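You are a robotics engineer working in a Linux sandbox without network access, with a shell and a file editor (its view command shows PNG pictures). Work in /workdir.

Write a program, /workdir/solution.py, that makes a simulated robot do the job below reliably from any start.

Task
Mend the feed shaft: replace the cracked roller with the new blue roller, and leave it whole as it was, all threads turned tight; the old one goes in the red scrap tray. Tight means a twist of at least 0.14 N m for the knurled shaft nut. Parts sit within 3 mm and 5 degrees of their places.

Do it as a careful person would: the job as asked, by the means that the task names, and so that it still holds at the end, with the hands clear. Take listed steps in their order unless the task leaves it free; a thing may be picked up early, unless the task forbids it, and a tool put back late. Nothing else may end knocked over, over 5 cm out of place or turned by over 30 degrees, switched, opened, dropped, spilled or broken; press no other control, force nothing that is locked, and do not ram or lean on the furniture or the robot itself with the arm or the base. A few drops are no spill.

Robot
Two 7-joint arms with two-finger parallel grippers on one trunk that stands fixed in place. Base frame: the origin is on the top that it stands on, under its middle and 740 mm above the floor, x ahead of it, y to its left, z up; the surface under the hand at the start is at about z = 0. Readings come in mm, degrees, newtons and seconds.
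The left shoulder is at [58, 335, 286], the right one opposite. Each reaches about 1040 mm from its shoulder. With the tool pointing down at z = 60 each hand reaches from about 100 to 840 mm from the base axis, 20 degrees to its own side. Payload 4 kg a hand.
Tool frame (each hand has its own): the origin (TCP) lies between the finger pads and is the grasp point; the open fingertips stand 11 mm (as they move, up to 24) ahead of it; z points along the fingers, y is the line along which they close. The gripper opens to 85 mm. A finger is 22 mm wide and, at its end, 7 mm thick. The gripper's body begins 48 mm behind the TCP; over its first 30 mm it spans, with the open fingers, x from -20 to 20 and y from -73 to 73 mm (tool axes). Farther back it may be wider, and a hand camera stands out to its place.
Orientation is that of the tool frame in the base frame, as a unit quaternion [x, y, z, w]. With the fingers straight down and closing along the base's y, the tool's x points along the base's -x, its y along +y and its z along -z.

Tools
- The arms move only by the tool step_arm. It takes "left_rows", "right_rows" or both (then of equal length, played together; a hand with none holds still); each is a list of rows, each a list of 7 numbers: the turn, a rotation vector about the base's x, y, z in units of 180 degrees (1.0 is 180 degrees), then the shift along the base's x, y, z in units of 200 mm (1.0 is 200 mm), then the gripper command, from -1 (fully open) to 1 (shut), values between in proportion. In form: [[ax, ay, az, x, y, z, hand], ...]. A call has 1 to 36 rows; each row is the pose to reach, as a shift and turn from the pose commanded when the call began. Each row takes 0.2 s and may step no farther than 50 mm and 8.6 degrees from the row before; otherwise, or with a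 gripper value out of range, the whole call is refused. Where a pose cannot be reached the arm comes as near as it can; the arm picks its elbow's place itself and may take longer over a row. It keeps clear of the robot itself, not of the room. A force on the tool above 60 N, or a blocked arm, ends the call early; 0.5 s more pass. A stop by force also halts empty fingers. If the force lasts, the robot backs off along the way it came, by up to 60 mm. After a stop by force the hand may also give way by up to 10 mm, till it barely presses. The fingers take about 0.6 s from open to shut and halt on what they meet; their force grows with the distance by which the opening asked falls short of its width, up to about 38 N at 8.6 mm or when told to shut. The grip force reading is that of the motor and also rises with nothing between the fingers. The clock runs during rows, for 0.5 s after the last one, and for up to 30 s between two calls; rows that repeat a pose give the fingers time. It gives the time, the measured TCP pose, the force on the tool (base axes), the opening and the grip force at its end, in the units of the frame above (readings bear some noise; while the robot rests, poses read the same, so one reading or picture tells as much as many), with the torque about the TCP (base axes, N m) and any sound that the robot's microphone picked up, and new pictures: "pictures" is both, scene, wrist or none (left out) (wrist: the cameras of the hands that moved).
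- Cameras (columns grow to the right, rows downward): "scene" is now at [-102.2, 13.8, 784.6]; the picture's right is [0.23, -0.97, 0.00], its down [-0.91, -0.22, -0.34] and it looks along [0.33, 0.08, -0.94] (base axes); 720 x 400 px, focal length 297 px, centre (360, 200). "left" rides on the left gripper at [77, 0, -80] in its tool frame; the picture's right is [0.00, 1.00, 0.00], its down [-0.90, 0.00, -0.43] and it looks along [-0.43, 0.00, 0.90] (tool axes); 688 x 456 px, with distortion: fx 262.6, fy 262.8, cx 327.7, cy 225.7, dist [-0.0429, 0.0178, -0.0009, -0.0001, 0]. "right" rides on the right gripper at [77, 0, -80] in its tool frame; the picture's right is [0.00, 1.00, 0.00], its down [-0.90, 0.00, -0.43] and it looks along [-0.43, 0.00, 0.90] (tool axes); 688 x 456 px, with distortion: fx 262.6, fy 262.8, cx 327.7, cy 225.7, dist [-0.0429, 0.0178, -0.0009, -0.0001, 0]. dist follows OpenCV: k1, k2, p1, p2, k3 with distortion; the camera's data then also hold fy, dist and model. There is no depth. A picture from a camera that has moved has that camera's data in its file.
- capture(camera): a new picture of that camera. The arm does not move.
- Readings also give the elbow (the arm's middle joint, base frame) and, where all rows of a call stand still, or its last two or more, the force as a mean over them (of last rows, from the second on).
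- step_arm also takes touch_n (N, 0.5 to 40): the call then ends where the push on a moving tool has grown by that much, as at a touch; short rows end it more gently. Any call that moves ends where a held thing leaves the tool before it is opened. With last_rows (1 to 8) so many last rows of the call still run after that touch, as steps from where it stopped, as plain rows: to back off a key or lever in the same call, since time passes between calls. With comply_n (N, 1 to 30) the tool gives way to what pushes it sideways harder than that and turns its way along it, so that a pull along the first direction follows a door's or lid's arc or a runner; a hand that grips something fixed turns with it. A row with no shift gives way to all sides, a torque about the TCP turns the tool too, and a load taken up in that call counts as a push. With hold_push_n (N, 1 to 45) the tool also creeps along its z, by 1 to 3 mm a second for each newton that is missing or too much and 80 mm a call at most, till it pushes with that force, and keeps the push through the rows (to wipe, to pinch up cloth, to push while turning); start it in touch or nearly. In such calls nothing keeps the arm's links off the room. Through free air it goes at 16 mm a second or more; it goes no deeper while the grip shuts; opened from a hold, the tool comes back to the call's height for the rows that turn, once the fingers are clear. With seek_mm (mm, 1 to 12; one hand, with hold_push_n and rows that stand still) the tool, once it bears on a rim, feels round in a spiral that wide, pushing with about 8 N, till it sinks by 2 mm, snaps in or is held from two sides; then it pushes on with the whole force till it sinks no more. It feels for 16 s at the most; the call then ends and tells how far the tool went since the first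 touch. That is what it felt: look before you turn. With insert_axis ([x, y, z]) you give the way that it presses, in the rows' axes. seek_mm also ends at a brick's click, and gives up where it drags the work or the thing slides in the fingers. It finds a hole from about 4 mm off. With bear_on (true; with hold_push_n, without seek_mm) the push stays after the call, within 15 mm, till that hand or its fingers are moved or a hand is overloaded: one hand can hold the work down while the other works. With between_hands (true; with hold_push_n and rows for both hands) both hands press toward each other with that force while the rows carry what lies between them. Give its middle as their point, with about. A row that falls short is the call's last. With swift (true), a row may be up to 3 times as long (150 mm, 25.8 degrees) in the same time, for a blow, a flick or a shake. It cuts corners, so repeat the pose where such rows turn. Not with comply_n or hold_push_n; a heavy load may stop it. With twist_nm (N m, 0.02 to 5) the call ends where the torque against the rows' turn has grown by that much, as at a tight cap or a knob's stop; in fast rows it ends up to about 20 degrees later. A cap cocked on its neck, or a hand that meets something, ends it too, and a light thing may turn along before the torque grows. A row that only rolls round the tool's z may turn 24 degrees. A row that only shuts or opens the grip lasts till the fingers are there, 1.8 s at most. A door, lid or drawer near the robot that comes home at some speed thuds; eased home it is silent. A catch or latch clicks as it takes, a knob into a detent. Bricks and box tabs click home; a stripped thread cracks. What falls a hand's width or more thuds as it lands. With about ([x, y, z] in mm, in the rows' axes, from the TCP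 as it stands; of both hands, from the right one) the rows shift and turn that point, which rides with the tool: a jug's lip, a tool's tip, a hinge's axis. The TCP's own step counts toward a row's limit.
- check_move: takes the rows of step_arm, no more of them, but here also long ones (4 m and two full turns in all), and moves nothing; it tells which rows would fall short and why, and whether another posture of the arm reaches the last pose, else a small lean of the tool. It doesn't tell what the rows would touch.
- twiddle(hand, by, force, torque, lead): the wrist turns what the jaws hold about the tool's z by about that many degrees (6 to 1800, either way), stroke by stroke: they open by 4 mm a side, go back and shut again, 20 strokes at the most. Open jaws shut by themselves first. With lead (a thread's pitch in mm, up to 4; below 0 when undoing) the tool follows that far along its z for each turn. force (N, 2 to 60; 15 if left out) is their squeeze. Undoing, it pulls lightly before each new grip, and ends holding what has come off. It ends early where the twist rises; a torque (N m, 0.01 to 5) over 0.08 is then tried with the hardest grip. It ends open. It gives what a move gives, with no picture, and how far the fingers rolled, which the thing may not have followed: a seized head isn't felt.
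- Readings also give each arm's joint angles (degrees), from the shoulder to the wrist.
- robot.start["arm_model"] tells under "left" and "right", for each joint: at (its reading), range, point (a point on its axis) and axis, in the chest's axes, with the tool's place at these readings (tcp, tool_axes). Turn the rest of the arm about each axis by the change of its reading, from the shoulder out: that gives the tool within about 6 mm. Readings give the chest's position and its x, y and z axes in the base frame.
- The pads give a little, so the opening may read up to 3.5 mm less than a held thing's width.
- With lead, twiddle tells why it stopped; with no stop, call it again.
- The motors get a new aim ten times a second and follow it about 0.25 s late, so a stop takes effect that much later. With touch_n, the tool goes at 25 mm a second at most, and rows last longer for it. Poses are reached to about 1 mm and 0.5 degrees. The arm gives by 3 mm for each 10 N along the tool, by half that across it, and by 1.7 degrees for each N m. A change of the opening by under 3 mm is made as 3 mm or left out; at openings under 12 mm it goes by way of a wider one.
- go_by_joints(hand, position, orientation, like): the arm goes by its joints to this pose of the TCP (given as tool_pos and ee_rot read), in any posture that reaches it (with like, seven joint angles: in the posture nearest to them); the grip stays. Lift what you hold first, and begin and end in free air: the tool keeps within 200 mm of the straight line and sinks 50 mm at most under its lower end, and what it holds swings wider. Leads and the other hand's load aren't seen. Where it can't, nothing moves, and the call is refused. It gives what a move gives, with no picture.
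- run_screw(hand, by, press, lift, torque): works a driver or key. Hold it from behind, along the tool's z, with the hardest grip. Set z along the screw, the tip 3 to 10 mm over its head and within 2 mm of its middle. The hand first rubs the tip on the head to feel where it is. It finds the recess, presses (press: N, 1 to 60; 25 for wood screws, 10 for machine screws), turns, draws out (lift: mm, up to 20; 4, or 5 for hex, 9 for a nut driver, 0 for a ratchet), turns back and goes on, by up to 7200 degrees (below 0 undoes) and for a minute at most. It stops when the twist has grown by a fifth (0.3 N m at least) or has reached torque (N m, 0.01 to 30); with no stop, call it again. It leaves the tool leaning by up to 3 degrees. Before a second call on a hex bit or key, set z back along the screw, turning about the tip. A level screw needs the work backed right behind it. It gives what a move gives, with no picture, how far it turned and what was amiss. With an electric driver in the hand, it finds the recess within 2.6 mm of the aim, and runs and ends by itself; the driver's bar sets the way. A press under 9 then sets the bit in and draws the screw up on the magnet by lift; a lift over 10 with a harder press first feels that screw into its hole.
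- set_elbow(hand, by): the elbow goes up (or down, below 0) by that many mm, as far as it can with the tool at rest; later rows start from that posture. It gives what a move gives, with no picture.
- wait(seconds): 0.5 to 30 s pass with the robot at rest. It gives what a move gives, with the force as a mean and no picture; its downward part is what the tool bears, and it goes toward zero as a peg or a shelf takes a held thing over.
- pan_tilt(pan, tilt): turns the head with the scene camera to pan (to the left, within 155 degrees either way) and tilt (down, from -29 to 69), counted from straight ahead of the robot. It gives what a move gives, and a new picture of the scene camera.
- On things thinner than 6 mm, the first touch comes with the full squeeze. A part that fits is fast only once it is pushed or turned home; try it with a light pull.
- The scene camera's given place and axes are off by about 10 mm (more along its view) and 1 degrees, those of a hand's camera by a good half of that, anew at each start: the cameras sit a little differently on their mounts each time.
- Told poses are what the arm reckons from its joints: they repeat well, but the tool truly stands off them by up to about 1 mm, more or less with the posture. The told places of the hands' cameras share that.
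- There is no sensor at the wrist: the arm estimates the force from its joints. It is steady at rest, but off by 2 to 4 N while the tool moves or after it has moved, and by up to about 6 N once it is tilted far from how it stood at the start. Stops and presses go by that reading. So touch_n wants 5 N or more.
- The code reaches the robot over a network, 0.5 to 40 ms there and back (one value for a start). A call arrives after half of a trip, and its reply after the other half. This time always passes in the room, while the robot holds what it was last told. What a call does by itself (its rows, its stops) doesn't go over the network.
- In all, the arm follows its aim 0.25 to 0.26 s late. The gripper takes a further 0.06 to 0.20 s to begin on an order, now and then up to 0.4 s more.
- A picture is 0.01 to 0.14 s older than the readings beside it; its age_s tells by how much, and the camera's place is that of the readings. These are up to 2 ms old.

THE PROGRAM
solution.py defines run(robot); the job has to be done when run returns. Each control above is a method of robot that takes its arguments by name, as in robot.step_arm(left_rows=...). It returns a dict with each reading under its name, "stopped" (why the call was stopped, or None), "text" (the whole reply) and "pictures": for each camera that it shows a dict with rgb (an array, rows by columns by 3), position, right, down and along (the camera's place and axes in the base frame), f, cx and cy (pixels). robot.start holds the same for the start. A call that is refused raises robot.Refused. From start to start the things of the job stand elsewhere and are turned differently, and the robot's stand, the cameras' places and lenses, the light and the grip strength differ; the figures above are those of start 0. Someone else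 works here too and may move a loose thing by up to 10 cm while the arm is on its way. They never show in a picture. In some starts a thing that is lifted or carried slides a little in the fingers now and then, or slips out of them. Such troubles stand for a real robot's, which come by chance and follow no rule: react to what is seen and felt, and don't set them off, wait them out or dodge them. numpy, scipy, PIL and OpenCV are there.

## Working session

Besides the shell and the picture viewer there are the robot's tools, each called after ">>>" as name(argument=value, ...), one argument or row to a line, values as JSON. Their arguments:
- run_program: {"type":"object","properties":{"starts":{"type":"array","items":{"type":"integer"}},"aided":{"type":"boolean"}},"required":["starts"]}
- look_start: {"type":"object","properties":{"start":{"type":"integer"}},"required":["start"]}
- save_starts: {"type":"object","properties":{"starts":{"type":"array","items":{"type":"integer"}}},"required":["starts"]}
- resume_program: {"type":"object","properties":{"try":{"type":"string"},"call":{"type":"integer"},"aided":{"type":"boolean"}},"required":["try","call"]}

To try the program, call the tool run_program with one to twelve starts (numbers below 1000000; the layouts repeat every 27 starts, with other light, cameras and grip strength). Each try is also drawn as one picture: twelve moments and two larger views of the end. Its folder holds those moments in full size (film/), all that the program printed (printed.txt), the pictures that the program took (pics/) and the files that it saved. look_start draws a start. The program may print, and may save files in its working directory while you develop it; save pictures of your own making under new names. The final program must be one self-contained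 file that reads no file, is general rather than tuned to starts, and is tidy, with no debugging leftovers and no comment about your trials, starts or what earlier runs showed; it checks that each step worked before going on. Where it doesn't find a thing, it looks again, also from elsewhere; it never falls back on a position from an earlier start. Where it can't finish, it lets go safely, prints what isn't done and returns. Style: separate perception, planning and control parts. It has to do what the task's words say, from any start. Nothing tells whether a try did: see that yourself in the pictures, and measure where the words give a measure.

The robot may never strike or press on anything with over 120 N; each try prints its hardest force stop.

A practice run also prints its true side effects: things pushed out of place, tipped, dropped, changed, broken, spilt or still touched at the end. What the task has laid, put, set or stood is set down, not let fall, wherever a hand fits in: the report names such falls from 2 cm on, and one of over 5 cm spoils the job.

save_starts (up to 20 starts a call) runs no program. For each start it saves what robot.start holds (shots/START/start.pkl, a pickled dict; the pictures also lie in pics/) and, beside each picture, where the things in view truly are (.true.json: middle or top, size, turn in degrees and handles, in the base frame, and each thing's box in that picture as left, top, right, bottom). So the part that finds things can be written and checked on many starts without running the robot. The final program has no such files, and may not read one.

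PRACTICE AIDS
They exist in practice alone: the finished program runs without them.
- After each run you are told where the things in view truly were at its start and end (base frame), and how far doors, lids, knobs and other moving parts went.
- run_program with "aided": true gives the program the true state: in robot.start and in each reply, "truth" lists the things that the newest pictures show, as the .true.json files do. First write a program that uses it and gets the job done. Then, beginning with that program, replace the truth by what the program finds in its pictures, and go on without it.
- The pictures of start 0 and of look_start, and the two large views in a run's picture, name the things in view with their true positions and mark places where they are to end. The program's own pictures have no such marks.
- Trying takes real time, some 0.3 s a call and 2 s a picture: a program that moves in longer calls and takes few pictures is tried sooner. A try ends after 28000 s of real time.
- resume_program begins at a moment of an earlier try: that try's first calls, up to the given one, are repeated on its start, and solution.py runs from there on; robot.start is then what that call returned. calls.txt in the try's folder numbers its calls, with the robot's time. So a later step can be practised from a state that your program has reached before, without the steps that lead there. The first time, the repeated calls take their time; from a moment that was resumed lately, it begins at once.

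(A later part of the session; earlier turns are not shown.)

```bash
cd /workdir && ls && ls dev runs && wc -l src/*.py && cat dev/build.sh && cat dev/tail.py
```

```text
dev
pics
runs
shots
solution.py
src
start0
summ.py
dev:
base.py
base2.py
build.sh
c1.py
c2.py
c3.py
c4.py
c5.py
c6.py
col.py
cs.py
e1.py
e2.py
e3.py
e4.py
e5.py
e6.py
feas.py
held.py
held2.py
kin.py
ld.py
mc.py
mont.py
mount0.npy
p1.py
p2.py
scene.py
short.sh
show.py
sub.py
t1.py
t2.py
t3.py
t4.py
t5.py
t6.py
t7.py
t8.py
t9.py
tail.py
torque.py
util.py
x1.py
x2.py

runs:
003_start0
004_start0
005_start0
006_start0
006_start27
006_start54
007_start0
008_start0
009_start81
009_start86
009_start99
010_start81
011_start81
012_start109
012_start110
012_start111
012_start112
012_start114
012_start115
012_start116
012_start117
012_start118
012_start119
012_start120
012_start127
013_start115
  362 src/a_model.py
  486 src/b_perception.py
  286 src/c_planning.py
  168 src/d_control.py
  513 src/e_job.py
 1815 total
#!/bin/sh
cd /workdir; cat src/[a-e]_*.py "$@" > solution.py; python3 -c "import ast;ast.parse(open('solution.py').read())"; python3 -m pyflakes solution.py 2>/dev/null; wc -l solution.py


# ---- development only ----
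import json, traceback, time
np.set_printoptions(suppress=True, linewidth=200, precision=1)
class Log:
    def __init__(s,robot): s.r=robot; s.start=robot.start; s.Refused=robot.Refused; s.n=0; s.t=0; s.f=open('log.jsonl','w'); s.truth={}
    def __getattr__(s,name):
        fn=getattr(s.r,name)
        def call(**kw):
            s.n+=1; r=fn(**kw); s.t=r.get('t',s.t); s.last=r
            s.f.write(json.dumps(dict(n=s.n,call=name,kw=kw,reply={k:v for k,v in r.items() if k!='pictures'},pics=list(r.get('pictures',{})),stack=[f.name for f in traceback.extract_stack()[-8:-1]]),default=lambda o:np.asarray(o).tolist())+'\n'); s.f.flush()
            if r.get('heard'): print('   heard',s.n,r['heard'])
            if name=='check_move' and 'would fall short' in r['text']: print('   check',s.n,r['text'][:400].replace('\n',' / '))
            return r
        return call
def _trace(cls,name,fmt):
    fn=getattr(cls,name)
    def wrapped(self,*a,**k):
        r=fn(self,*a,**k); print(f'[{self.robot.n} {self.robot.t:.0f}s] {name}',fmt(self,r,*a)); return r
    setattr(cls,name,wrapped)
_w=lambda s:f'shaft {s.world.shaft} tray {s.world.tray} leaf {s.world.leaflet} table {s.world.table} spare {s.world.rests.get(SPARE)} hand {s.arm.hand}'
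_trace(Job,'survey',lambda s,r:_w(s)); _trace(Job,'measure_shaft',lambda s,r:_w(s))
_trace(Job,'calibrate',lambda s,r,*a:f'{s.arm.mount.round(2).tolist()} {r[1]} views {len(r[0])}')
_trace(Job,'begin',lambda s,r,way,*a:f'{way.hand} {way.hold.part.name} {way.poses[-1]} stroke {way.stroke} q {s.arm._reading("joint angles").round()}')
_trace(Job,'grasp',lambda s,r,way:f'w {s.arm.width} out {s.arm.hold.out:.1f} below {s.arm.hold.below:.1f} ({way.hold.below:.1f}) ref {s.gripped_at}')
_trace(Job,'meet_shaft',lambda s,r,*a:f'{s.underside():.1f}')
_trace(Job,'search',lambda s,r,p:f'{p.name} {s.world.rests[p]}')
_trace(Job,'relocate',lambda s,r,v,p:f'{p.name} {s.world.rests.get(p)}')
_trace(Arm,'seek',lambda s,r,w:f'{w} {r} -> {s.hold.base(s.measured)}')
_trace(Job,'tighten',lambda s,r,w:f'{r:.2f} az {s.arm.pose[3]-w.azimuth-w.stroke:.1f}')
def _tr(cls,name,fmt):
    fn=getattr(cls,name)
    def wrapped(self,*a,**k):
        r=fn(self,*a,**k); print(f'   {name}',fmt(self,r,*a)); return r
    setattr(cls,name,wrapped)
_tr(Arm,'wobble',lambda s,r:f'{s.hold.base(s.measured)}')
def _tf(name):
    fn=globals()[name]
    def wrapped(*a,**k):
        r=fn(*a,**k); print(f'   {name}',r); return r
    globals()[name]=wrapped
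_tf('fit_held'); _tf('find_on_shaft')
_trace(Job,'deliver',lambda s,r,p,g:f'DONE {p.name} {s.world.rests[p]}')
_release=Job.release
def _rel(self,rest): print(f'   release at {self.arm.hold.base(self.arm.measured)} F {self.arm._reading("wrist_force")}'); _release(self,rest)
Job.release=_rel
_run=run
def run(robot):
    t0=time.time(); robot=Log(robot)
    try: _run(robot)
    except Exception: print(traceback.format_exc())
    print('end',robot.n,robot.t,'real',round(time.time()-t0))
```

```bash
cd /workdir && cat src/a_model.py src/b_perception.py
```

```text
"""Mend the feed shaft: swap the cracked roller for the spare blue one.

The nut is unscrewed, the parts above the cracked roller are stood on the table, the cracked
roller is set in the scrap tray, and the shaft is built up again with the spare in its place.

The file has five parts: model, perception, planning, control and the job itself.
Lengths are in mm and angles in degrees, in the base frame.

A pose of a hand is an array (x, y, z, azimuth, tilt): the place of its grip point, the
direction in which its camera stands out, and how far its wrist leans that way.
"""
from dataclasses import dataclass, replace
from functools import cached_property
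from itertools import combinations
from typing import Optional

import cv2
import numpy as np
from scipy.optimize import least_squares
from scipy.spatial.transform import Rotation

# ======================================================================================
# Model: the things of the job, the robot's shape and reach, and what stands where
# ======================================================================================


@dataclass(frozen=True)
class Part:
    """A ring that sits on the shaft."""
    name: str
    colour: str
    diameter: float
    height: float
    seat: float            # height of its underside when it is in its place
    finger_gap: float      # the fingertips stay this far above its underside
    hub: float = 0.0       # radius of its white hub, if it has one


NUT = Part("shaft nut", "steel", 28, 12, 171, 2.5)
PULLEY = Part("belt pulley", "green", 34, 12, 158, 2.5)
BUSH = Part("brass bush", "brass", 18, 14, 144, 2.5)
ROLLER = Part("upper roller", "blue", 30, 24, 120, 5, hub=9.8)
SPACER = Part("long spacer", "black", 16, 34, 86, 7)
CRACKED = Part("cracked roller", "grey", 30, 24, 62, 4, hub=9.8)
SPARE = Part("new roller", "blue", 30, 24, 62, 4, hub=9.8)
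STACK = (CRACKED, SPACER, ROLLER, BUSH, PULLEY, NUT)

BORE = 4.2                                  # radius of every part's bore
SHAFT_TOP = 183.0
SHAFT_SHOULDER = 169.0                      # where the threaded end widens to the plain shaft
THREAD_START = 178.5                        # the nut's underside as it rests on the thread
PITCH = 1.25
THREAD_TURNS = 6.3
TABLE = np.array([655.0, 355.0])            # half length, half width
PLATE = np.array([50.0, 35.0, 8.0])         # the same, and the height
TRAY = np.array([65.0, 50.0, 30.0])
TRAY_FLOOR = 4.0
LEAFLET = np.array([210.0, 96.5, 265.0])    # with its stand
LEAFLET_LEAN = 142.0                        # how far the card's top stands behind its foot

HANDS = ("left", "right")
GRIP_AHEAD = 16.0                           # from the TCP along the fingers to the grip point
UP = np.array([0.0, 0.0, 1.0])


def wrap(angle):
    return (angle + 180) % 360 - 180


def heading(angle):
    """Level unit vectors in these directions."""
    a = np.radians(angle)
    return np.stack([np.cos(a), np.sin(a), np.zeros_like(a)], -1)


def unit(v):
    return v / np.maximum(np.linalg.norm(v, axis=-1, keepdims=True), 1e-9)


def grid(*axes):
    """Every combination of the axes' values, one to a row."""
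    return np.stack(np.meshgrid(*map(np.atleast_1d, axes), indexing="ij"), -1).reshape(-1, len(axes)).astype(float)


def placed(places, points):
    """Points of a thing's own frame, with the thing at each of the places (x, y, yaw)."""
    p = np.asarray(places, float)[..., None, :]
    return (p * [1, 1, 0] + points[:, :1] * heading(p[..., 2]) + points[:, 1:2] * heading(p[..., 2] + 90)
            + points[:, 2:] * UP)


def local(points, place):
    """Points in the frame of a thing at the place (x, y, yaw)."""
    return (points - [place[0], place[1], 0]) @ np.stack([heading(place[2]), heading(place[2] + 90), UP], -1)


def tool_frames(poses):
    """The TCP and the tool's axes (as columns) at each pose."""
    poses = np.asarray(poses, float)
    out, tilt = heading(poses[..., 3]), np.radians(poses[..., 4:5])
    x = out * np.cos(tilt) - UP * np.sin(tilt)
    z = -out * np.sin(tilt) - UP * np.cos(tilt)
    return poses[..., :3] - GRIP_AHEAD * z, np.stack([x, np.cross(z, x), z], -1)


def pose_of(tcp, axes):
    """The inverse of tool_frames."""
    angles = np.arctan2([axes[0, 1], -axes[2, 0]], [-axes[1, 1], -axes[2, 2]])
    return np.r_[tcp + GRIP_AHEAD * axes[:, 2], np.degrees(angles)]


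def fingertip_reach(opening):
    """How far the fingertips stand ahead of the grip point."""
    return np.interp(opening, [0, 28, 34, 42, 60, 85], [24.3, 24, 23.4, 22.4, 19.5, 11]) - GRIP_AHEAD


def fingertip_depth(opening, tilt):
    """How far the fingertips' lowest corner is under the grip point."""
    return fingertip_reach(opening) * np.cos(np.radians(tilt)) + 11 * abs(np.sin(np.radians(tilt)))


def hand_balls(opening):
    """Balls (x, y, z, radius in the tool frame) that cover the camera and the wrist, and the fingers."""
    tip, half, knuckle = fingertip_reach(opening) + GRIP_AHEAD, opening / 2, 28 + 0.3 * opening
    balls = [(84, 0, -88, 22), (55, 0, -108, 14), (52, 22, -152, 26), (52, -22, -152, 26), (0, 0, -70, 21),
             (0, 0, -118, 40), (0, 0, -165, 46), (0, 0, -215, 46), (0, 0, -262, 46), (0, 0, -310, 56)]
    finger = [(7, half + 3.5, tip - 4, 4.5), (-7, half + 3.5, tip - 4, 4.5), (0, half + 6, tip - 18, 11),
              (0, half + 11, tip - 36, 14), (0, (half + knuckle) / 2 + 8, tip - 58, 19),
              (0, knuckle, -68, 20), (0, 22, -80, 21)]
    return np.array(balls, float), np.array([(x, side * y, z, r) for side in (1, -1) for x, y, z, r in finger])


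@dataclass
class Hold:
    """How a part sits in the jaws.

    When the tool has this tilt, the part is upright; or it lies level, with its axis `lying`
    degrees from the hand's azimuth. The middle of its underside is then `out` from the grip
    point toward the camera's side, and `below` under it. A hold that is not `sure` will do to
    set the part down, but not to meet the shaft.
    """
    part: Part
    tilt: float
    out: float
    below: float
    lying: Optional[float] = None
    sure: bool = True

    @classmethod
    def usual(cls, part, tilt):
        return cls(part, tilt, 0.0, part.finger_gap + fingertip_depth(part.diameter, tilt))

    @classmethod
    def level(cls, part, tilt, lying):
        """A hold on a part that lies on its side: across it if `lying` is 0, by its ends if it is 90."""
        hold = cls(part, tilt, 0.0, 0.0, lying)
        hold.below = max(2.5 + fingertip_depth(hold.width, tilt), part.diameter / 2)
        if hold.can_right:
            hold.out = np.sign(tilt) * (part.height / 2 - cls.usual(part, hold.righted().tilt).below)
        return hold

    @property
    def width(self):
        return self.part.height if self.lying else self.part.diameter

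    @property
    def opening(self):
        """The jaws' opening for coming at the part or letting it go."""
        return self.width + 14

    @property
    def can_right(self):
        """Whether a quarter turn of the wrist stands the lying part up, with the hand clear of the table."""
        return self.lying == 0 and abs(self.tilt) >= 30

    def righted(self):
        """The same hold after that quarter turn."""
        side, part = np.sign(self.tilt), self.part
        return Hold(part, self.tilt - 90 * side, side * (self.below - part.diameter / 2),
                    part.height / 2 - side * self.out, sure=False)

    def pose(self, xy, z, azimuth):
        """The hand's pose that has the part over xy with its underside at z."""
        x, y, _ = np.r_[xy[:2], 0] - self.out * heading(azimuth)
        return np.array([x, y, z + self.below, azimuth, self.tilt])

    def base(self, pose):
        """The middle of the part's underside, with the hand at a pose of the hold's tilt."""
        return pose[:3] + self.out * heading(pose[3]) - self.below * UP


@dataclass
class Rest:
    """Where a part is: how high its underside, and the direction of its axis if it lies on its side."""
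    xy: np.ndarray
    floor: float = 0.0
    lying: Optional[float] = None
    on_shaft: bool = False

    def centre(self, part):
        return np.r_[self.xy, self.floor + (part.height if self.lying is None else part.diameter) / 2]

    def axis(self):
        return UP if self.lying is None else heading(self.lying)


class Linkage:
    """An arm's reach, reckoned with its elbow straight up."""

    def __init__(self, start, hand):
        model, chest = start["arm_model"][hand], np.array(start["chest axes"])
        points = start["chest position"] + np.array(list(model["point"]) + [model["tcp"]]) @ chest
        self.shoulder = np.r_[points[0, :2], points[1, 2]]
        self.upper, self.fore, self.tool = (np.linalg.norm(points[j] - points[j + 2]) for j in (1, 3, 5))
        self.limits = np.abs(model["range"]).max(1)
        self.roll_sign = np.sign(np.subtract(model["point"][6], model["tcp"]) @ model["axis"][6])

    def solve(self, poses):
        """The joint angles, the elbow, the wrist, and the room in degrees to the nearest joint limit."""
        tcp, axes = tool_frames(poses)
        wrist = tcp - self.tool * axes[..., 2]
        x, y, z = np.moveaxis(wrist - self.shoulder, -1, 0)
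        radius, swing = np.hypot(x, y), np.degrees(np.arctan2(y, x))
        cosine = (radius ** 2 + z ** 2 - self.upper ** 2 - self.fore ** 2) / (2 * self.upper * self.fore)
        bend = np.arccos(np.clip(cosine, -1, 1))
        lean = np.arctan2(radius, z) - np.arctan2(self.fore * np.sin(bend), self.upper + self.fore * np.cos(bend))
        forearm = tool_frames(np.stack([x, y, z, swing, np.degrees(lean + bend)], -1))[1] * [1, -1, -1]
        m = np.swapaxes(forearm, -1, -2) @ axes
        angles = np.degrees(np.stack([np.radians(swing), lean, 0 * lean, bend, np.arctan2(m[..., 1, 2], m[..., 0, 2]),
                                      np.arccos(np.clip(m[..., 2, 2], -1, 1)),
                                      np.arctan2(m[..., 2, 1], m[..., 2, 0])], -1))
        elbow = self.shoulder + self.upper * (heading(swing) * np.sin(lean)[..., None] + UP * np.cos(lean)[..., None])
        room = np.minimum.reduce([(self.limits - np.abs(angles)).min(-1), angles[..., 3] - 20, (radius - 100) / 4])
        return angles, elbow, wrist, room

    def unwound(self, poses, last_joint=0.0):
        """The same poses, their azimuths counted so that the last joint never has to pass its end."""
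        poses = np.array(poses, float)
        middle = self.solve(poses)[0][..., 0] + self.roll_sign * last_joint
        poses[..., 3] = middle + wrap(poses[..., 3] - middle)
        return poses


def to_post(points, xy, radius, top):
    """Signed distance to an upright cylinder; the next two do the same for a box and a rod."""
    out = np.hypot(points[..., 0] - xy[0], points[..., 1] - xy[1]) - radius
    above = points[..., 2] - top
    return np.hypot(np.maximum(out, 0), np.maximum(above, 0)) + np.minimum(np.maximum(out, above), 0)


def to_box(points, place, size, bottom=-50.0):
    p = local(points, place)
    x, y = np.abs(p[..., 0]) - size[0], np.abs(p[..., 1]) - size[1]
    z = np.maximum(p[..., 2] - size[2], bottom - p[..., 2])
    outside = np.sqrt(np.maximum(x, 0) ** 2 + np.maximum(y, 0) ** 2 + np.maximum(z, 0) ** 2)
    return outside + np.minimum(np.maximum(np.maximum(x, y), z), 0)


def to_rod(points, a, b, radius):
    a, along = np.asarray(a, float), np.subtract(b, a)
    share = np.clip((points - a) @ along / (along @ along), 0, 1)
    return np.linalg.norm(points - a - share[..., None] * along, axis=-1) - radius


class World:
    """What stands where, as far as it is known. Places are (x, y, yaw)."""

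    def __init__(self, linkages):
        self.linkages = linkages
        self.table = self.shaft = self.tray = self.leaflet = None
        self.rests = {}         # part: Rest, unless it is held or lost
        self.last_seen = {}     # part: xy, where to begin looking for it
        self.arms = {}          # hand: (elbow, TCP, tool axes)

    def on_shaft(self, height):
        return Rest(self.shaft[:2], height, on_shaft=True)

    def is_next_on_shaft(self, part):
        """Whether the shaft is built up just to this part's seat."""
        tops = [known.seat + known.height for known, rest in self.rests.items() if rest.on_shaft]
        return abs(max(tops, default=SPARE.seat) - part.seat) < 2

    def beneath(self, part):
        """The two largest parts close under this one on the shaft, which help to make it out."""
        rest = self.rests[part]
        lower = [known for known, at in self.rests.items() if at.on_shaft and 0 < rest.floor - at.floor < 60]
        return sorted(lower, key=lambda known: -known.diameter)[:2] if rest.on_shaft else []

    def shift(self, by):
        """Move all that is known by this much in x and y."""
        for place in (self.table, self.shaft, self.tray, self.leaflet):
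            place[:2] += by
        for rest in self.rests.values():
            rest.xy = self.shaft[:2] if rest.on_shaft else rest.xy + by
        self.last_seen = {part: xy + by for part, xy in self.last_seen.items()}

    def distance(self, points, skip=()):
        """Signed distance to the nearest thing, leaving out the parts, hands or names in `skip`."""
        found = [self._to_mast(points), self._to_leaflet(points) - 8, self._to_wall(points)]
        if "tray" not in skip:
            inside = to_box(points, self.tray, [TRAY[0] - 3, TRAY[1] - 3, 500], TRAY_FLOOR - 20)
            found.append(np.maximum(to_box(points, self.tray, TRAY), -inside))
        if "plate" not in skip:
            found.append(to_box(points, self.shaft, PLATE))
        if "shaft" not in skip:
            found += [to_post(points, self.shaft, 27, 46), to_post(points, self.shaft, 8, SHAFT_TOP)]
        for part, rest in self.rests.items():
            if part not in skip and not (rest.on_shaft and "shaft" in skip):
                radius = part.diameter / 2 if rest.lying is None else np.hypot(part.diameter, part.height) / 2
                found.append(to_post(points, rest.xy, radius, 2 * rest.centre(part)[2] - rest.floor))
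        for hand, linkage in self.linkages.items():
            found += [to_post(points, linkage.shoulder, 48, 290),
                      to_rod(points, linkage.shoulder - 36 * UP, linkage.shoulder, 64)]
            if hand not in skip:
                elbow, tcp, axes = self.arms[hand]
                wrist = tcp - linkage.tool * axes[:, 2]
                found += [to_rod(points, linkage.shoulder, elbow, 55), to_rod(points, elbow, wrist, 50),
                          to_rod(points, wrist, tcp - 100 * axes[:, 2], 60),
                          np.linalg.norm(points - tcp - axes @ [15, 0, -60], axis=-1) - 100]
        return np.minimum.reduce(found)

    def inside_table(self, points):
        """How far within the table's edge the points lie."""
        return (TABLE - np.abs(local(points, self.table)[..., :2])).min(-1)

    def floor(self, points):
        """The height of what a part would stand on at these points."""
< truncated lines 328-563 >
...h + out)]))

    inner, outer = rim(-margin), rim(margin)
    beside = view.shows("table", outer) + 0.5 * view.sample(view.free, outer) * (1 - view.shows("card", outer))
    return (view.shows("card", inner) * beside - view.shows("table", inner)).mean(-1)


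def best_place(score, spots, yaws, spans, steps):
    """The best of the spots at any of the yaws, refined, and its score."""
    trials = np.array([(*spot[:2], yaw) for spot in spots for yaw in yaws]).reshape(-1, 3)
    if len(trials) == 0:
        return None, 0.0
    return maximise(score, trials[in_batches(score, trials).argmax()], spans, steps)


def find_tray(view, world):
    spots = world.table_points(10, 30)
    spots = spots[view.shows("red", spots + 20 * UP) > 0.3]
    return best_place(lambda p: score_tray(view, p), spots, range(0, 180, 10), (9, 9, 9), (3, 3, 3))


def survey(views, world):
    """Fill in the table from all the wide views, and the things on it from the first. Tells whether they were found."""
    view, table = views[0], (250, 0, 0)
    for margin, spans, steps in ((40, (300, 420, 90), (50, 60, 6)), (12, (40, 40, 4), (10, 10, 1))):
        table = maximise(lambda p: sum(score_table(v, p, margin) for v in views), table, spans, steps, 2)[0]
    world.table = table
    shaft, shaft_fit = best_place(lambda p: score_shaft(view, p[:, :2]), world.table_points(6, 30), [0],
                                  (6, 6, 0), (2, 2, 1))
    tray, tray_fit = find_tray(view, world)
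    spots = world.table_points(16, 50)
    leaflet, leaflet_fit = best_place(lambda p: score_leaflet(view, p, 16),
                                      spots[view.shows("card", spots + LEAFLET[2] / 2 * UP) > 0.3],
                                      range(-180, 180, 6), (12, 12, 6), (6, 6, 2))
    if shaft_fit < 0.25 or min(tray_fit, leaflet_fit) < 0.4:
        return False
    world.shaft = maximise(lambda p: score_plate(view, p), shaft, (6, 6, 90), (3, 3, 6))[0]
    world.tray = tray
    world.leaflet = maximise(lambda p: score_leaflet(view, p, 6), leaflet, (16, 16, 4), (4, 4, 1))[0]
    world.table[2] += 180 * (abs(wrap(leaflet[2] - world.table[2])) > 90)
    world.rests = {part: world.on_shaft(part.seat) for part in STACK}
    return True


def glimpse_spare(view, world):
    """The xy of a lone bluish speck of a roller's size in a wide view; None if there is none."""
    spots = world.table_points(5, 30) + SPARE.height / 2 * UP
    speck = view.sample(ramp(view.tones[1], 0.1, 0.3), spots[:, None] + circle(9, 0, count=8)).mean(-1)
    scores = speck * view.shows("table", spots[:, None] + circle(30, 0)).mean(-1)
    order = np.flatnonzero(scores > 0.6)
    order = order[world.in_sight(view.camera.position, spots[order] + 10 * UP, HANDS)]
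    return spots[order[scores[order].argmax()], :2] if len(order) else None


def refine_survey(views, world):
    """Correct the plate's turn and the places of the tray and the spare from the views of a hand's camera."""
    world.shaft[2] = maximise(lambda p: sum(score_plate(v, p) for v in views), world.shaft, (0, 0, 12), (1, 1, 3))[0][2]
    fits = [maximise(lambda p: score_tray(view, p), world.tray, (18, 18, 6), (3, 3, 2), 2) for view in views]
    tray, fit = max(fits, key=lambda found: found[1])
    if fit > 0.7:
        world.tray = tray
    found = [(rest, view.camera.position) for view in views for rest in [find_part(view, world, SPARE)] if rest]
    if found:
        world.rests[SPARE] = min(found, key=lambda pair: np.linalg.norm(pair[0].centre(SPARE) - pair[1]))[0]


def part_points(view, centres, axes, points):
    """A part's own points at each centre: x faces the camera, and z leaves the end that the camera sees."""
    toward = view.camera.position - centres
    up = axes * np.where((toward * axes).sum(-1, keepdims=True) < 0, -1, 1)
    front = unit(toward - up * (toward * up).sum(-1, keepdims=True))
    return centres[:, None] + points @ np.stack([front, np.cross(up, front), up], -2)


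def score_colours(view, part, centres, axes=UP):
    """How well the part's colour fills its shape at each centre, and stops at its outline and its bore."""
    radius, half = part.diameter / 2, part.height / 2
    margin = view.blur_at(centres)

    def sample(points, shade=False):
        points = part_points(view, centres, axes, points)
        free, shown = view.sample(view.free, points), view.shows(part.colour, points)
        return free * (np.maximum(shown, view.shows("dark", points)) if shade else shown), free

    def share(points, shade=False):
        shown, free = sample(points, shade)
        return shown.sum(-1) / np.maximum(free.sum(-1), 0.6 * len(points))

    face = circle((max(part.hub, BORE) + radius) / 2, half, count=12)
    side = np.vstack([circle(radius, z * half, -55, 55, 5) for z in (-0.6, 0, 0.6)])
    body = 0.7 * np.maximum(share(face), share(side)) + 0.3 * share(np.vstack([face, side]), shade=True)
    ends = np.minimum(*(sample(circle(radius + margin, z * (half + margin / 2), count=16))[0] for z in (1, -1)))
    flanks = sample(grid(0, [-radius - margin, radius + margin], np.array([-0.6, 0, 0.6]) * half))[0]
    bore = 0 if part.colour == "black" else share(circle(BORE / 3, half, count=4))
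    return body - np.c_[ends, flanks].mean(-1) - 0.4 * bore


def score_edges(view, part, centres, axes=UP):
    """How strong the edges of the part's bore, hub, rim, foot and flanks are at each centre."""
    radius, half = part.diameter / 2 - 0.5, part.height / 2

    def strength(points, tangents):
        at, ahead = (part_points(view, centres, axes, p) for p in (points, points + tangents))
        return (view.edge(at, ahead - at) * view.sample(view.free, at)).mean(-1)

    def ring(r, z, *arc):
        points = circle(r, z, *arc)
        return strength(points, np.cross(UP, points) / r)

    found = [ring(BORE, half), ring(radius, half), ring(radius, -half, -70, 70, 9) / 2,
             strength(grid(0, [-radius, radius], np.linspace(-0.7, 0.7, 4) * half), UP) / 2]
    return sum(found) + (ring(part.hub, half) if part.hub else 0)


def fit_part(view, part, centre, span, axis=UP, beneath=()):
    """The part's centre within `span` of a guess, and how well its colours and those of the parts beneath it fit."""
    def at(xy, z):
        return np.c_[xy, np.full(len(xy), z)]

    def colours(xy):
        return score_colours(view, part, at(xy, centre[2]), axis)

    def all_colours(xy):
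        lower = [score_colours(view, known, at(xy, known.seat + known.height / 2)) for known in beneath]
        return np.mean([colours(xy), *lower], 0)

    def edges(xy):
        return score_edges(view, part, at(xy, centre[2]), axis)

    xy = maximise(lambda p: (2 + len(beneath) / 2) * all_colours(p) + edges(p), centre[:2], (span, span), (1.2, 1.2), 1)[0]
    reach = 3 if beneath else 2
    xy = maximise(lambda p: 0.3 * colours(p) + edges(p), xy, (reach, reach), (0.5, 0.5))[0]
    return np.r_[xy, centre[2]], all_colours(xy[None])[0]


def score_outline(view, part, centres, axes, ground):
    """Along how much of its outline the part stands out from a ground of this colour, at each centre."""
    def on_ground(out):
        radius, half = part.diameter / 2 + out, part.height / 2 + out
        points = np.vstack([circle(radius, half, 100, 260, 9), circle(radius, -half, -80, 80, 9),
                            grid(0, [-radius, radius], np.array([-0.7, 0, 0.7]) * half)])
        return view.shows(ground, part_points(view, centres, axes, points))

    margin = view.blur_at(centres)
    return (on_ground(margin) * (1 - on_ground(-margin))).mean(-1)


def likely_spots(view, world, part, near):
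    """Open spots in the picture, within a move's length of `near` if given, that have some of the part's colour."""
    spots = world.table_points(4, 5)
    if near is not None:
        spots = spots[np.linalg.norm(spots[:, :2] - near, axis=-1) < 140]
    spots = spots[view.over_fingers(spots, 10) & (np.linalg.norm(spots - view.camera.position, axis=-1) < 1.2 * SIGHT)]
    spots = spots + world.floor(spots)[:, None] * UP
    glimpse = view.shows(part.colour, spots[:, None] + circle(part.diameter / 3, part.height * 0.8, count=6))
    spots = spots[(glimpse.sum(-1) > 1) & (world.distance(spots + 12 * UP, (part, "plate", *HANDS)) > 3)]
    return spots[world.in_sight(view.camera.position, spots + 10 * UP, (part, *HANDS))]


def find_part(view, world, part, near=None):
    """Where the part stands or lies, near a place or anywhere in the picture; None if it does not show."""
    spots, guesses = likely_spots(view, world, part, near), []
    for floor in np.unique(spots[:, 2]):
        for lying in [None, *range(0, 180, 15)]:
            rest = Rest(np.zeros(2), floor, lying)
            centres = spots[spots[:, 2] == floor] * [1, 1, 0] + rest.centre(part)
            scores = in_batches(lambda c: score_colours(view, part, c, rest.axis())
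                                + score_outline(view, part, c, rest.axis(), GROUNDS[floor]), centres)
            guesses.append((scores.max() + 0.3 * (lying is None), replace(rest, xy=centres[scores.argmax(), :2])))
    best, best_score = None, 0.0
    for _, guess in sorted(guesses, key=lambda pair: -pair[0])[:4]:
        rest, fit = refit(view, part, guess, 4)
        centre = rest.centre(part)[None]
        outline = score_outline(view, part, centre, rest.axis(), GROUNDS[rest.floor])[0]
        edges = score_edges(view, part, centre, rest.axis())[0]
        if (fit > GOOD_FIT and outline + 0.2 * edges > 0.7 and fit + outline + edges > best_score
                and not is_known_thing(view, world, part, rest)):
            best, best_score = rest, fit + outline + edges
    return best


def is_known_thing(view, world, part, rest):
    """Whether what looks like the part at this rest is, for a good share, a thing that is known to show there."""
    eye = view.camera.position
    points = np.vstack([circle(part.diameter / 3, z * part.height / 3, count=6) for z in (-1, 1)])
    rays = part_points(view, rest.centre(part)[None], rest.axis(), points)[0] - eye
    on_floor = eye + rays * (rest.floor - eye[2]) / rays[:, 2:]
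    ground = {TRAY_FLOOR: "tray", PLATE[2]: "plate"}.get(rest.floor)
    return world.in_sight(eye, on_floor, (part, ground, *HANDS)).mean() < 0.7


def refit(view, part, rest, span):
    """The part's rest as this picture shows it, within `span` of the given one, and how well it fits."""
    centre, fit = fit_part(view, part, rest.centre(part), span, rest.axis())
    lying = rest.lying
    if lying is not None:
        def score(trials):
            centres, axes = np.c_[trials[:, :2], np.full(len(trials), centre[2])], heading(trials[:, 2])
            return score_colours(view, part, centres, axes) + score_edges(view, part, centres, axes)

        *xy, lying = maximise(score, (*centre[:2], lying), (1.5, 1.5, 9), (0.75, 0.75, 3), 2)[0]
        centre = np.array(xy)
    return Rest(centre[:2], rest.floor, lying, rest.on_shaft), fit


def is_bare(view, points):
    """Whether the picture shows nothing but the table at these points, leaving out hidden ones."""
    free = view.sample(view.free, points)
    return ((1 - view.shows("table", points)) * free).sum() <= 0.06 * len(points)


def fit_mount(views, world, part):
    """How a hand's camera sits off its told place, from several views of a part; and the part's xy.

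    Each view is fitted by itself. The error of the mount is what brings them to agree; if no
    likely error does, even with a stray view left out, the answer is None.
    """
    told, rest = [view.camera for view in views], world.rests[part]
    centre, values = rest.centre(part), np.zeros(9)

    def misfit(v, sightings):
        pixels = [camera.remounted(v[:6]).project(centre + v[6:]) - seen for camera, seen in sightings]
        return np.r_[np.ravel(pixels) / 0.7, v[:6] / MOUNT_SPREAD, v[8] / 0.7]

    for span, fewest in ((16, 3), (3, 4)):
        sightings = []
        for view, camera in zip(views, told):
            view.camera = camera.remounted(values[:6])
            found, fit = fit_part(view, part, centre + values[6:], span, rest.axis(), world.beneath(part))
            if fit > POOR_FIT / 2:
                sightings.append((camera, view.camera.project(found)))
        fits = [(least_squares(misfit, values, args=(chosen,)), len(views) - count)
                for count in range(fewest, len(sightings) + 1) for chosen in combinations(sightings, count)]
        cost, values = min(((fit.cost + 8 * strays, fit.x) for fit, strays in fits),
                           key=lambda pair: pair[0], default=(np.inf, None))
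        if cost > 20:
            return None
    for view, camera in zip(views, told):
        view.camera = camera.remounted(values[:6])
    return values[:6], centre[:2] + values[6:8]


def find_shaft_top(view, world):
    """The xy of the nut over the pulley, within 50 mm of where the survey has it; None if they do not show."""
    centre, fit = fit_part(view, NUT, world.rests[NUT].centre(NUT), 50, beneath=world.beneath(NUT))
    return centre[:2] if fit > POOR_FIT else None


def find_on_shaft(view, world, part):
    """The height of the part's underside, if it shows in its seat or caught near the shaft's end; else None."""
    def score(height):
        centre, fit = fit_part(view, part, world.on_shaft(height).centre(part), 1)
        return (fit + score_edges(view, part, centre[None])[0]) * (fit > 0.2)

    best, height = max((score(z), z) for z in (part.seat, THREAD_START if part is NUT else SHAFT_SHOULDER))
    return height if best > 1.35 else None


def fit_held(view, hold, pose):
    """How far from where it should be the held part shows, across the camera's line of sight."""
    centre = hold.base(pose) + hold.part.height / 2 * UP
    across = unit(np.cross(heading(pose[3] + 90), centre - view.camera.position))

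    def score(offsets):
        centres = centre + offsets * across
        return score_edges(view, hold.part, centres) + score_colours(view, hold.part, centres) / 2

    return maximise(score, [0], [10], [0.4], 2)[0][0]


def in_view(view, world, points, skip=()):
    """Whether the points are in the picture, near enough, and hidden by no finger or known thing."""
    return (view.over_fingers(points, 15) & (np.linalg.norm(points - view.camera.position, axis=-1) < SIGHT)
            & world.in_sight(view.camera.position, points, (*HANDS, *skip)))


def has_gone(view, world, part):
    """Whether the view shows bare table where a part should be."""
    points = world.rests[part].centre(part) + circle(part.diameter / 4, part.height / 4, count=12)
    return in_view(view, world, points, (part, "tray")).all() and view.shows("table", points).mean() > 0.85


def tray_has_moved(view, world):
    """Whether the view shows bare table where some of the tray should be."""
    points = placed(world.tray, outline(TRAY, -9, TRAY[2] - 4))
    return (view.shows("table", points) * in_view(view, world, points, ("tray",))).mean() > 0.15
```

```bash
cd /workdir && sed -n 326,362p src/a_model.py; sed -n 1,205p src/b_perception.py
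```

```text
    def floor(self, points):
        """The height of what a part would stand on at these points."""
        low = points * [1, 1, 0]
        return np.select([to_box(low, self.tray, TRAY) < 0, to_box(low, self.shaft, PLATE) < 0],
                         [TRAY_FLOOR, PLATE[2]], 0.0)

    def table_points(self, step, edge):
        """A grid over the table's top that keeps `edge` from its rim."""
        x, y = (np.arange(edge - half, half - edge, step) for half in TABLE)
        return placed(self.table, grid(x, y, 0))

    def open_table(self, camera, hand):
        """The nearest points of bare table that this hand's camera should have in its picture."""
        points = self.table_points(18, 30)
        points = points[camera.frames(points) & (self.distance(points, HANDS) > 20)]
        points = points[np.argsort(np.linalg.norm(points - camera.position, axis=-1))[:300]]
        return points[self.in_sight(camera.position, points, (hand,))]

    def in_sight(self, eye, points, skip=()):
        """Whether no known thing stands between the eye and each of the points."""
        rays = eye + np.linspace(0.1, 0.98, 40)[:, None, None] * (points - eye)
        return self.distance(rays, skip).min(0) > 0

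    @staticmethod
    def _to_mast(points):
        return np.minimum.reduce([to_post(points, (0, 0), 48, 85), to_box(points, (-20, 0, 0), (102, 32, 114), 86),
                                  to_rod(points, (0, 0, 110), (-115, 0, 650), 22)])

    def _to_leaflet(self, points):
        normal = unit(np.array([0, -LEAFLET[2], LEAFLET_LEAN]))
        face = (local(points, self.leaflet) + [0, LEAFLET[1], 0]) @ normal
        return np.maximum(face, to_box(points, self.leaflet, LEAFLET))

    def _to_wall(self, points):
        """Walls may stand at the table's ends and at its edge behind the leaflet."""
        p = local(points, self.table)
        return np.minimum(TABLE[0] - np.abs(p[..., 0]), TABLE[1] - p[..., 1]) - 10


# ======================================================================================
# Perception: shapes of known size are fitted to the colours and edges of the pictures
# ======================================================================================

POOR_FIT, GOOD_FIT = 0.3, 0.45     # the least colour score for a thing that is expected there, and one that isn't
GROUNDS = {0.0: "table", TRAY_FLOOR: "red", PLATE[2]: "plate"}     # the colour of the floor at each height
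MOUNT_SPREAD = np.array([4, 4, 6, 0.5, 0.5, 0.5])    # how far a hand's camera tends to be shifted and turned
SIGHT = 440.0                      # up to this distance a hand's camera makes out the smallest part


def ramp(x, zero, one):
    return np.clip((x - zero) / (one - zero), 0, 1)


def in_batches(function, rows):
    return np.concatenate([function(rows[i:i + 4000]) for i in range(0, len(rows), 4000)])


def maximise(score, start, spans, steps, rounds=3):
    """The best values and their score: a grid round the start, then finer grids round the best."""
    best, spans, steps = np.array(start, float), np.array(spans, float), np.array(steps, float)
    for _ in range(rounds):
        counts = np.round(spans / steps)
        trials = best + grid(*(np.arange(-n, n + 1) for n in counts)) * steps
        scores = in_batches(score, trials)
        best, spans, steps = trials[scores.argmax()], np.minimum(spans, steps), steps / 3
    return best, scores.max()


class Camera:
    """A camera's place and lens."""

    def __init__(self, lens, position, axes):
        self.lens, self.position, self.axes = lens, position, axes

    @classmethod
    def of(cls, picture):
        axes = np.stack([picture["right"], picture["down"], picture["along"]], -1).astype(float)
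        lens = {key: picture[key] for key in ("f", "fy", "cx", "cy", "dist") if key in picture}
        lens["size"] = np.array(picture["rgb"].shape[1::-1])
        return cls(lens, np.array(picture["position"], float), axes)

    def remounted(self, error):
        """The camera as it truly sits, given its mount's shift and turn in its own axes."""
        turn = Rotation.from_rotvec(error[3:], degrees=True).as_matrix()
        return Camera(self.lens, self.position + self.axes @ error[:3], self.axes @ turn)

    def project(self, points):
        p = (points - self.position) @ self.axes
        x, y = np.clip(np.moveaxis(p[..., :2] / np.maximum(p[..., 2:], 1e-3), -1, 0), -3, 3)
        k1, k2, p1, p2, _ = self.lens.get("dist", np.zeros(5))
        r = x * x + y * y
        gain = 1 + k1 * r + k2 * r * r
        u = x * gain + 2 * p1 * x * y + p2 * (r + 2 * x * x)
        v = y * gain + 2 * p2 * x * y + p1 * (r + 2 * y * y)
        return np.stack([self.lens["f"] * u + self.lens["cx"],
                         self.lens.get("fy", self.lens["f"]) * v + self.lens["cy"]], -1)

    def frames(self, points, margin=2):
        """Whether the points lie within the picture."""
        pixels = self.project(points)
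        return ((pixels > margin) & (pixels < self.lens["size"] - 1 - margin)).all(-1)


class View:
    """A picture. Colours are judged against the table's own, which takes out the light's tint."""

    def __init__(self, picture, camera, table_points, fingers=()):
        self.camera = camera
        self.rgb = cv2.GaussianBlur(picture["rgb"][..., :3].astype(np.float32), (0, 0), 0.8) + 4
        self.free = np.ones(self.rgb.shape[:2], np.float32)
        for *centre, radius in fingers:
            depth = (centre - camera.position) @ camera.axes[:, 2]
            if depth > 2 * radius:
                u, v = camera.project(np.array(centre))
                cv2.circle(self.free, (int(u), int(v)), int(radius * camera.lens["f"] / depth), 0, -1)
        shown = table_points[self.sample(self.free, table_points) > 0.99]
        colours = self.sample(self.rgb, shown) if len(shown) > 20 else self.rgb[self.free > 0]
        self.table_colour = np.median(colours, 0)
        self._maps = {}

    def sample(self, image, points):
        """The image's values at these points of the room; 0 outside the picture."""
        return self.sample_pixels(image, self.camera.project(points))

    @staticmethod
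    def sample_pixels(image, pixels):
        flat = pixels.reshape(-1, 2).astype(np.float32)
        padded = np.resize(flat, (len(flat) // 1024 + 1, 1024, 2)) if len(flat) else np.zeros((1, 1, 2), np.float32)
        values = cv2.remap(image, padded, None, cv2.INTER_LINEAR).reshape(-1, *image.shape[2:])
        return values[:len(flat)].reshape(pixels.shape[:-1] + image.shape[2:])

    @cached_property
    def tones(self):
        """Redness, blueness and lightness beside the table's, as logarithms."""
        r, g, b = np.moveaxis(np.log(self.rgb / self.table_colour), -1, 0)
        return cv2.GaussianBlur(r - g, (0, 0), 0.8), cv2.GaussianBlur(b - g, (0, 0), 0.8), g

    @cached_property
    def slopes(self):
        image = self.rgb / self.table_colour
        return cv2.Sobel(image, -1, 1, 0, scale=1 / 8), cv2.Sobel(image, -1, 0, 1, scale=1 / 8)

    def colour(self, name):
        """How much each pixel looks like this colour, from 0 to 1."""
        if name not in self._maps:
            red, blue, light = self.tones
            tests = {
                "table": [(red, -0.06, -0.03), (red, 0.2, 0.12), (blue, 0.12, 0.06), (blue, -0.25, -0.15),
                          (light, -1.6, -1.2)],
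                "card": [(red, 0, -0.04), (red, -0.25, -0.18), (blue, 0.1, 0.15), (light, -0.6, -0.3)],
                "plate": [(red, -0.08, -0.14), (red, -0.5, -0.4), (blue, 0.15, 0.25), (light, 0.3, 0.1)],
                "red": [(red, 0.35, 0.55), (blue, -0.25, -0.1)],
                "blue": [(red, -0.28, -0.42), (blue, 0.25, 0.4)],
                "green": [(red, -0.22, -0.36), (blue, 0.25, 0.12)],
                "brass": [(red, -0.15, -0.05), (red, 0.55, 0.4), (blue, -0.14, -0.26)],
                "steel": [(red, 0, -0.05), (red, -0.32, -0.24), (blue, 0.1, 0.2), (light, -1.1, -0.7)],
                "grey": [(red, 0.45, 0.3), (red, -0.25, -0.15), (blue, 0.04, 0.1), (light, -1.5, -1.1)],
                "dark": [(light, -0.5, -0.9)],
                "black": [(red, -0.35, -0.25), (red, 0.3, 0.2), (blue, -0.35, -0.2), (light, -0.8, -1.2)],
            }[name]
            self._maps[name] = np.prod([ramp(*test) for test in tests], 0).astype(np.float32)
        return self._maps[name]

    def over_fingers(self, points, margin):
        """Whether the points show in the part of the picture that the hand itself never reaches into."""
        fingertips = np.argmin(self.free.min(1))
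        return self.camera.frames(points, margin) & (self.camera.project(points)[..., 1] < fingertips - margin)

    def shows(self, name, points):
        return self.sample(self.colour(name), points)

    def blur_at(self, points):
        """How many mm an edge is blurred by, as far off as these points."""
        return max(2.0, 2 * np.linalg.norm(self.camera.position - points.mean(0)) / self.camera.lens["f"])

    def edge(self, points, tangents):
        """How strong an edge runs through each point in the given direction."""
        pixels = self.camera.project(points)
        along = unit(self.camera.project(points + 0.3 * tangents) - pixels)
        across = sum(sign * self.sample_pixels(slope, pixels) * along[..., k:k + 1]
                     for sign, slope, k in zip((1, -1), self.slopes, (1, 0)))
        return np.sqrt(np.linalg.norm(across, axis=-1))


def circle(radius, z, start=0, end=360, count=20):
    """Points on an arc round the z axis."""
    return radius * heading(np.linspace(start, end, count, endpoint=end - start < 360)) + z * UP


def outline(size, out, z, count=9):
    """Points along the sides of a level rectangle, moved outward by `out`."""
    x, y = (np.linspace(8 - half, half - 8, count) for half in size[:2])
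    return np.vstack([grid(x, [-size[1] - out, size[1] + out], z), grid([-size[0] - out, size[0] + out], y, z)])


def score_table(view, places, margin):
    inner, outer = (placed(places, outline(TABLE + out, 0, 0, 24)) for out in (-margin, margin))
    filling = placed(places, grid(np.linspace(-0.9, 0.9, 9) * TABLE[0], np.linspace(-0.85, 0.85, 5) * TABLE[1], 0))
    rim = (view.shows("table", inner) - view.shows("table", outer)) * view.sample(view.free, outer)
    return rim.mean(-1) + (view.shows("table", filling) - 0.5 * view.sample(view.free, filling)).mean(-1)


def score_shaft(view, xy):
    """How well a green pulley, over a blue roller, on the grey plate, shows at each xy."""
    toward = view.camera.position[:2] - xy
    places = np.c_[xy, np.degrees(np.arctan2(toward[:, 1], toward[:, 0]))]
    pulley = np.vstack([circle(16.5, z, -70, 70, 7) for z in (161, 167)])
    roller = np.vstack([circle(15, z, -60, 60, 5) for z in (123, 130)])
    green, blue, plate = (view.shows(name, placed(places, points)).mean(-1) for name, points in
                          (("green", pulley), ("blue", roller), ("plate", circle(31, PLATE[2], -100, 100, 9))))
    return np.sqrt(green) * (blue + plate) / 2


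def score_plate(view, places):
    inner, outer = (placed(places, outline(PLATE, out, PLATE[2] / 2)) for out in (-5, 5))
    return (view.shows("plate", inner) * (1 - view.shows("plate", outer))).mean(-1)


def score_tray(view, places):
    """How well the red stops at the tray's rim, as far as that is in the picture."""
    inner, outer, foot = (placed(places, outline(TRAY, *at)) for at in ((-4, TRAY[2]), (4, TRAY[2]), (4, 0)))
    free = view.sample(view.free, inner) * view.sample(view.free, outer)
    step = view.shows("red", inner) - np.minimum(view.shows("red", outer), view.shows("red", foot))
    return (step * free).sum(-1) / np.maximum(free.sum(-1), 0.5 * free.shape[-1])


def score_leaflet(view, places, margin):
    """How well the card's face shows at each place, with the table beside its foot and its sides."""
    length = np.hypot(LEAFLET_LEAN, LEAFLET[2])

    def on_card(across_and_up):
        across, share = across_and_up[:, 0], across_and_up[:, 1] / length
        return placed(places, np.stack([across, share * LEAFLET_LEAN - LEAFLET[1], share * LEAFLET[2]], -1))

    def rim(out):
        across, up = np.linspace(-190, 190, 14), np.linspace(15, length - 15, 9)
        return on_card(np.vstack([grid(across, -out), grid([-LEAFLET[0] - out, LEAFLET[0] + out], up),
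                                  grid(across[::2], length + out)]))

    inner, outer = rim(-margin), rim(margin)
    beside = view.shows("table", outer) + 0.5 * view.sample(view.free, outer) * (1 - view.shows("card", outer))
    return (view.shows("card", inner) * beside - view.shows("table", inner)).mean(-1)
```

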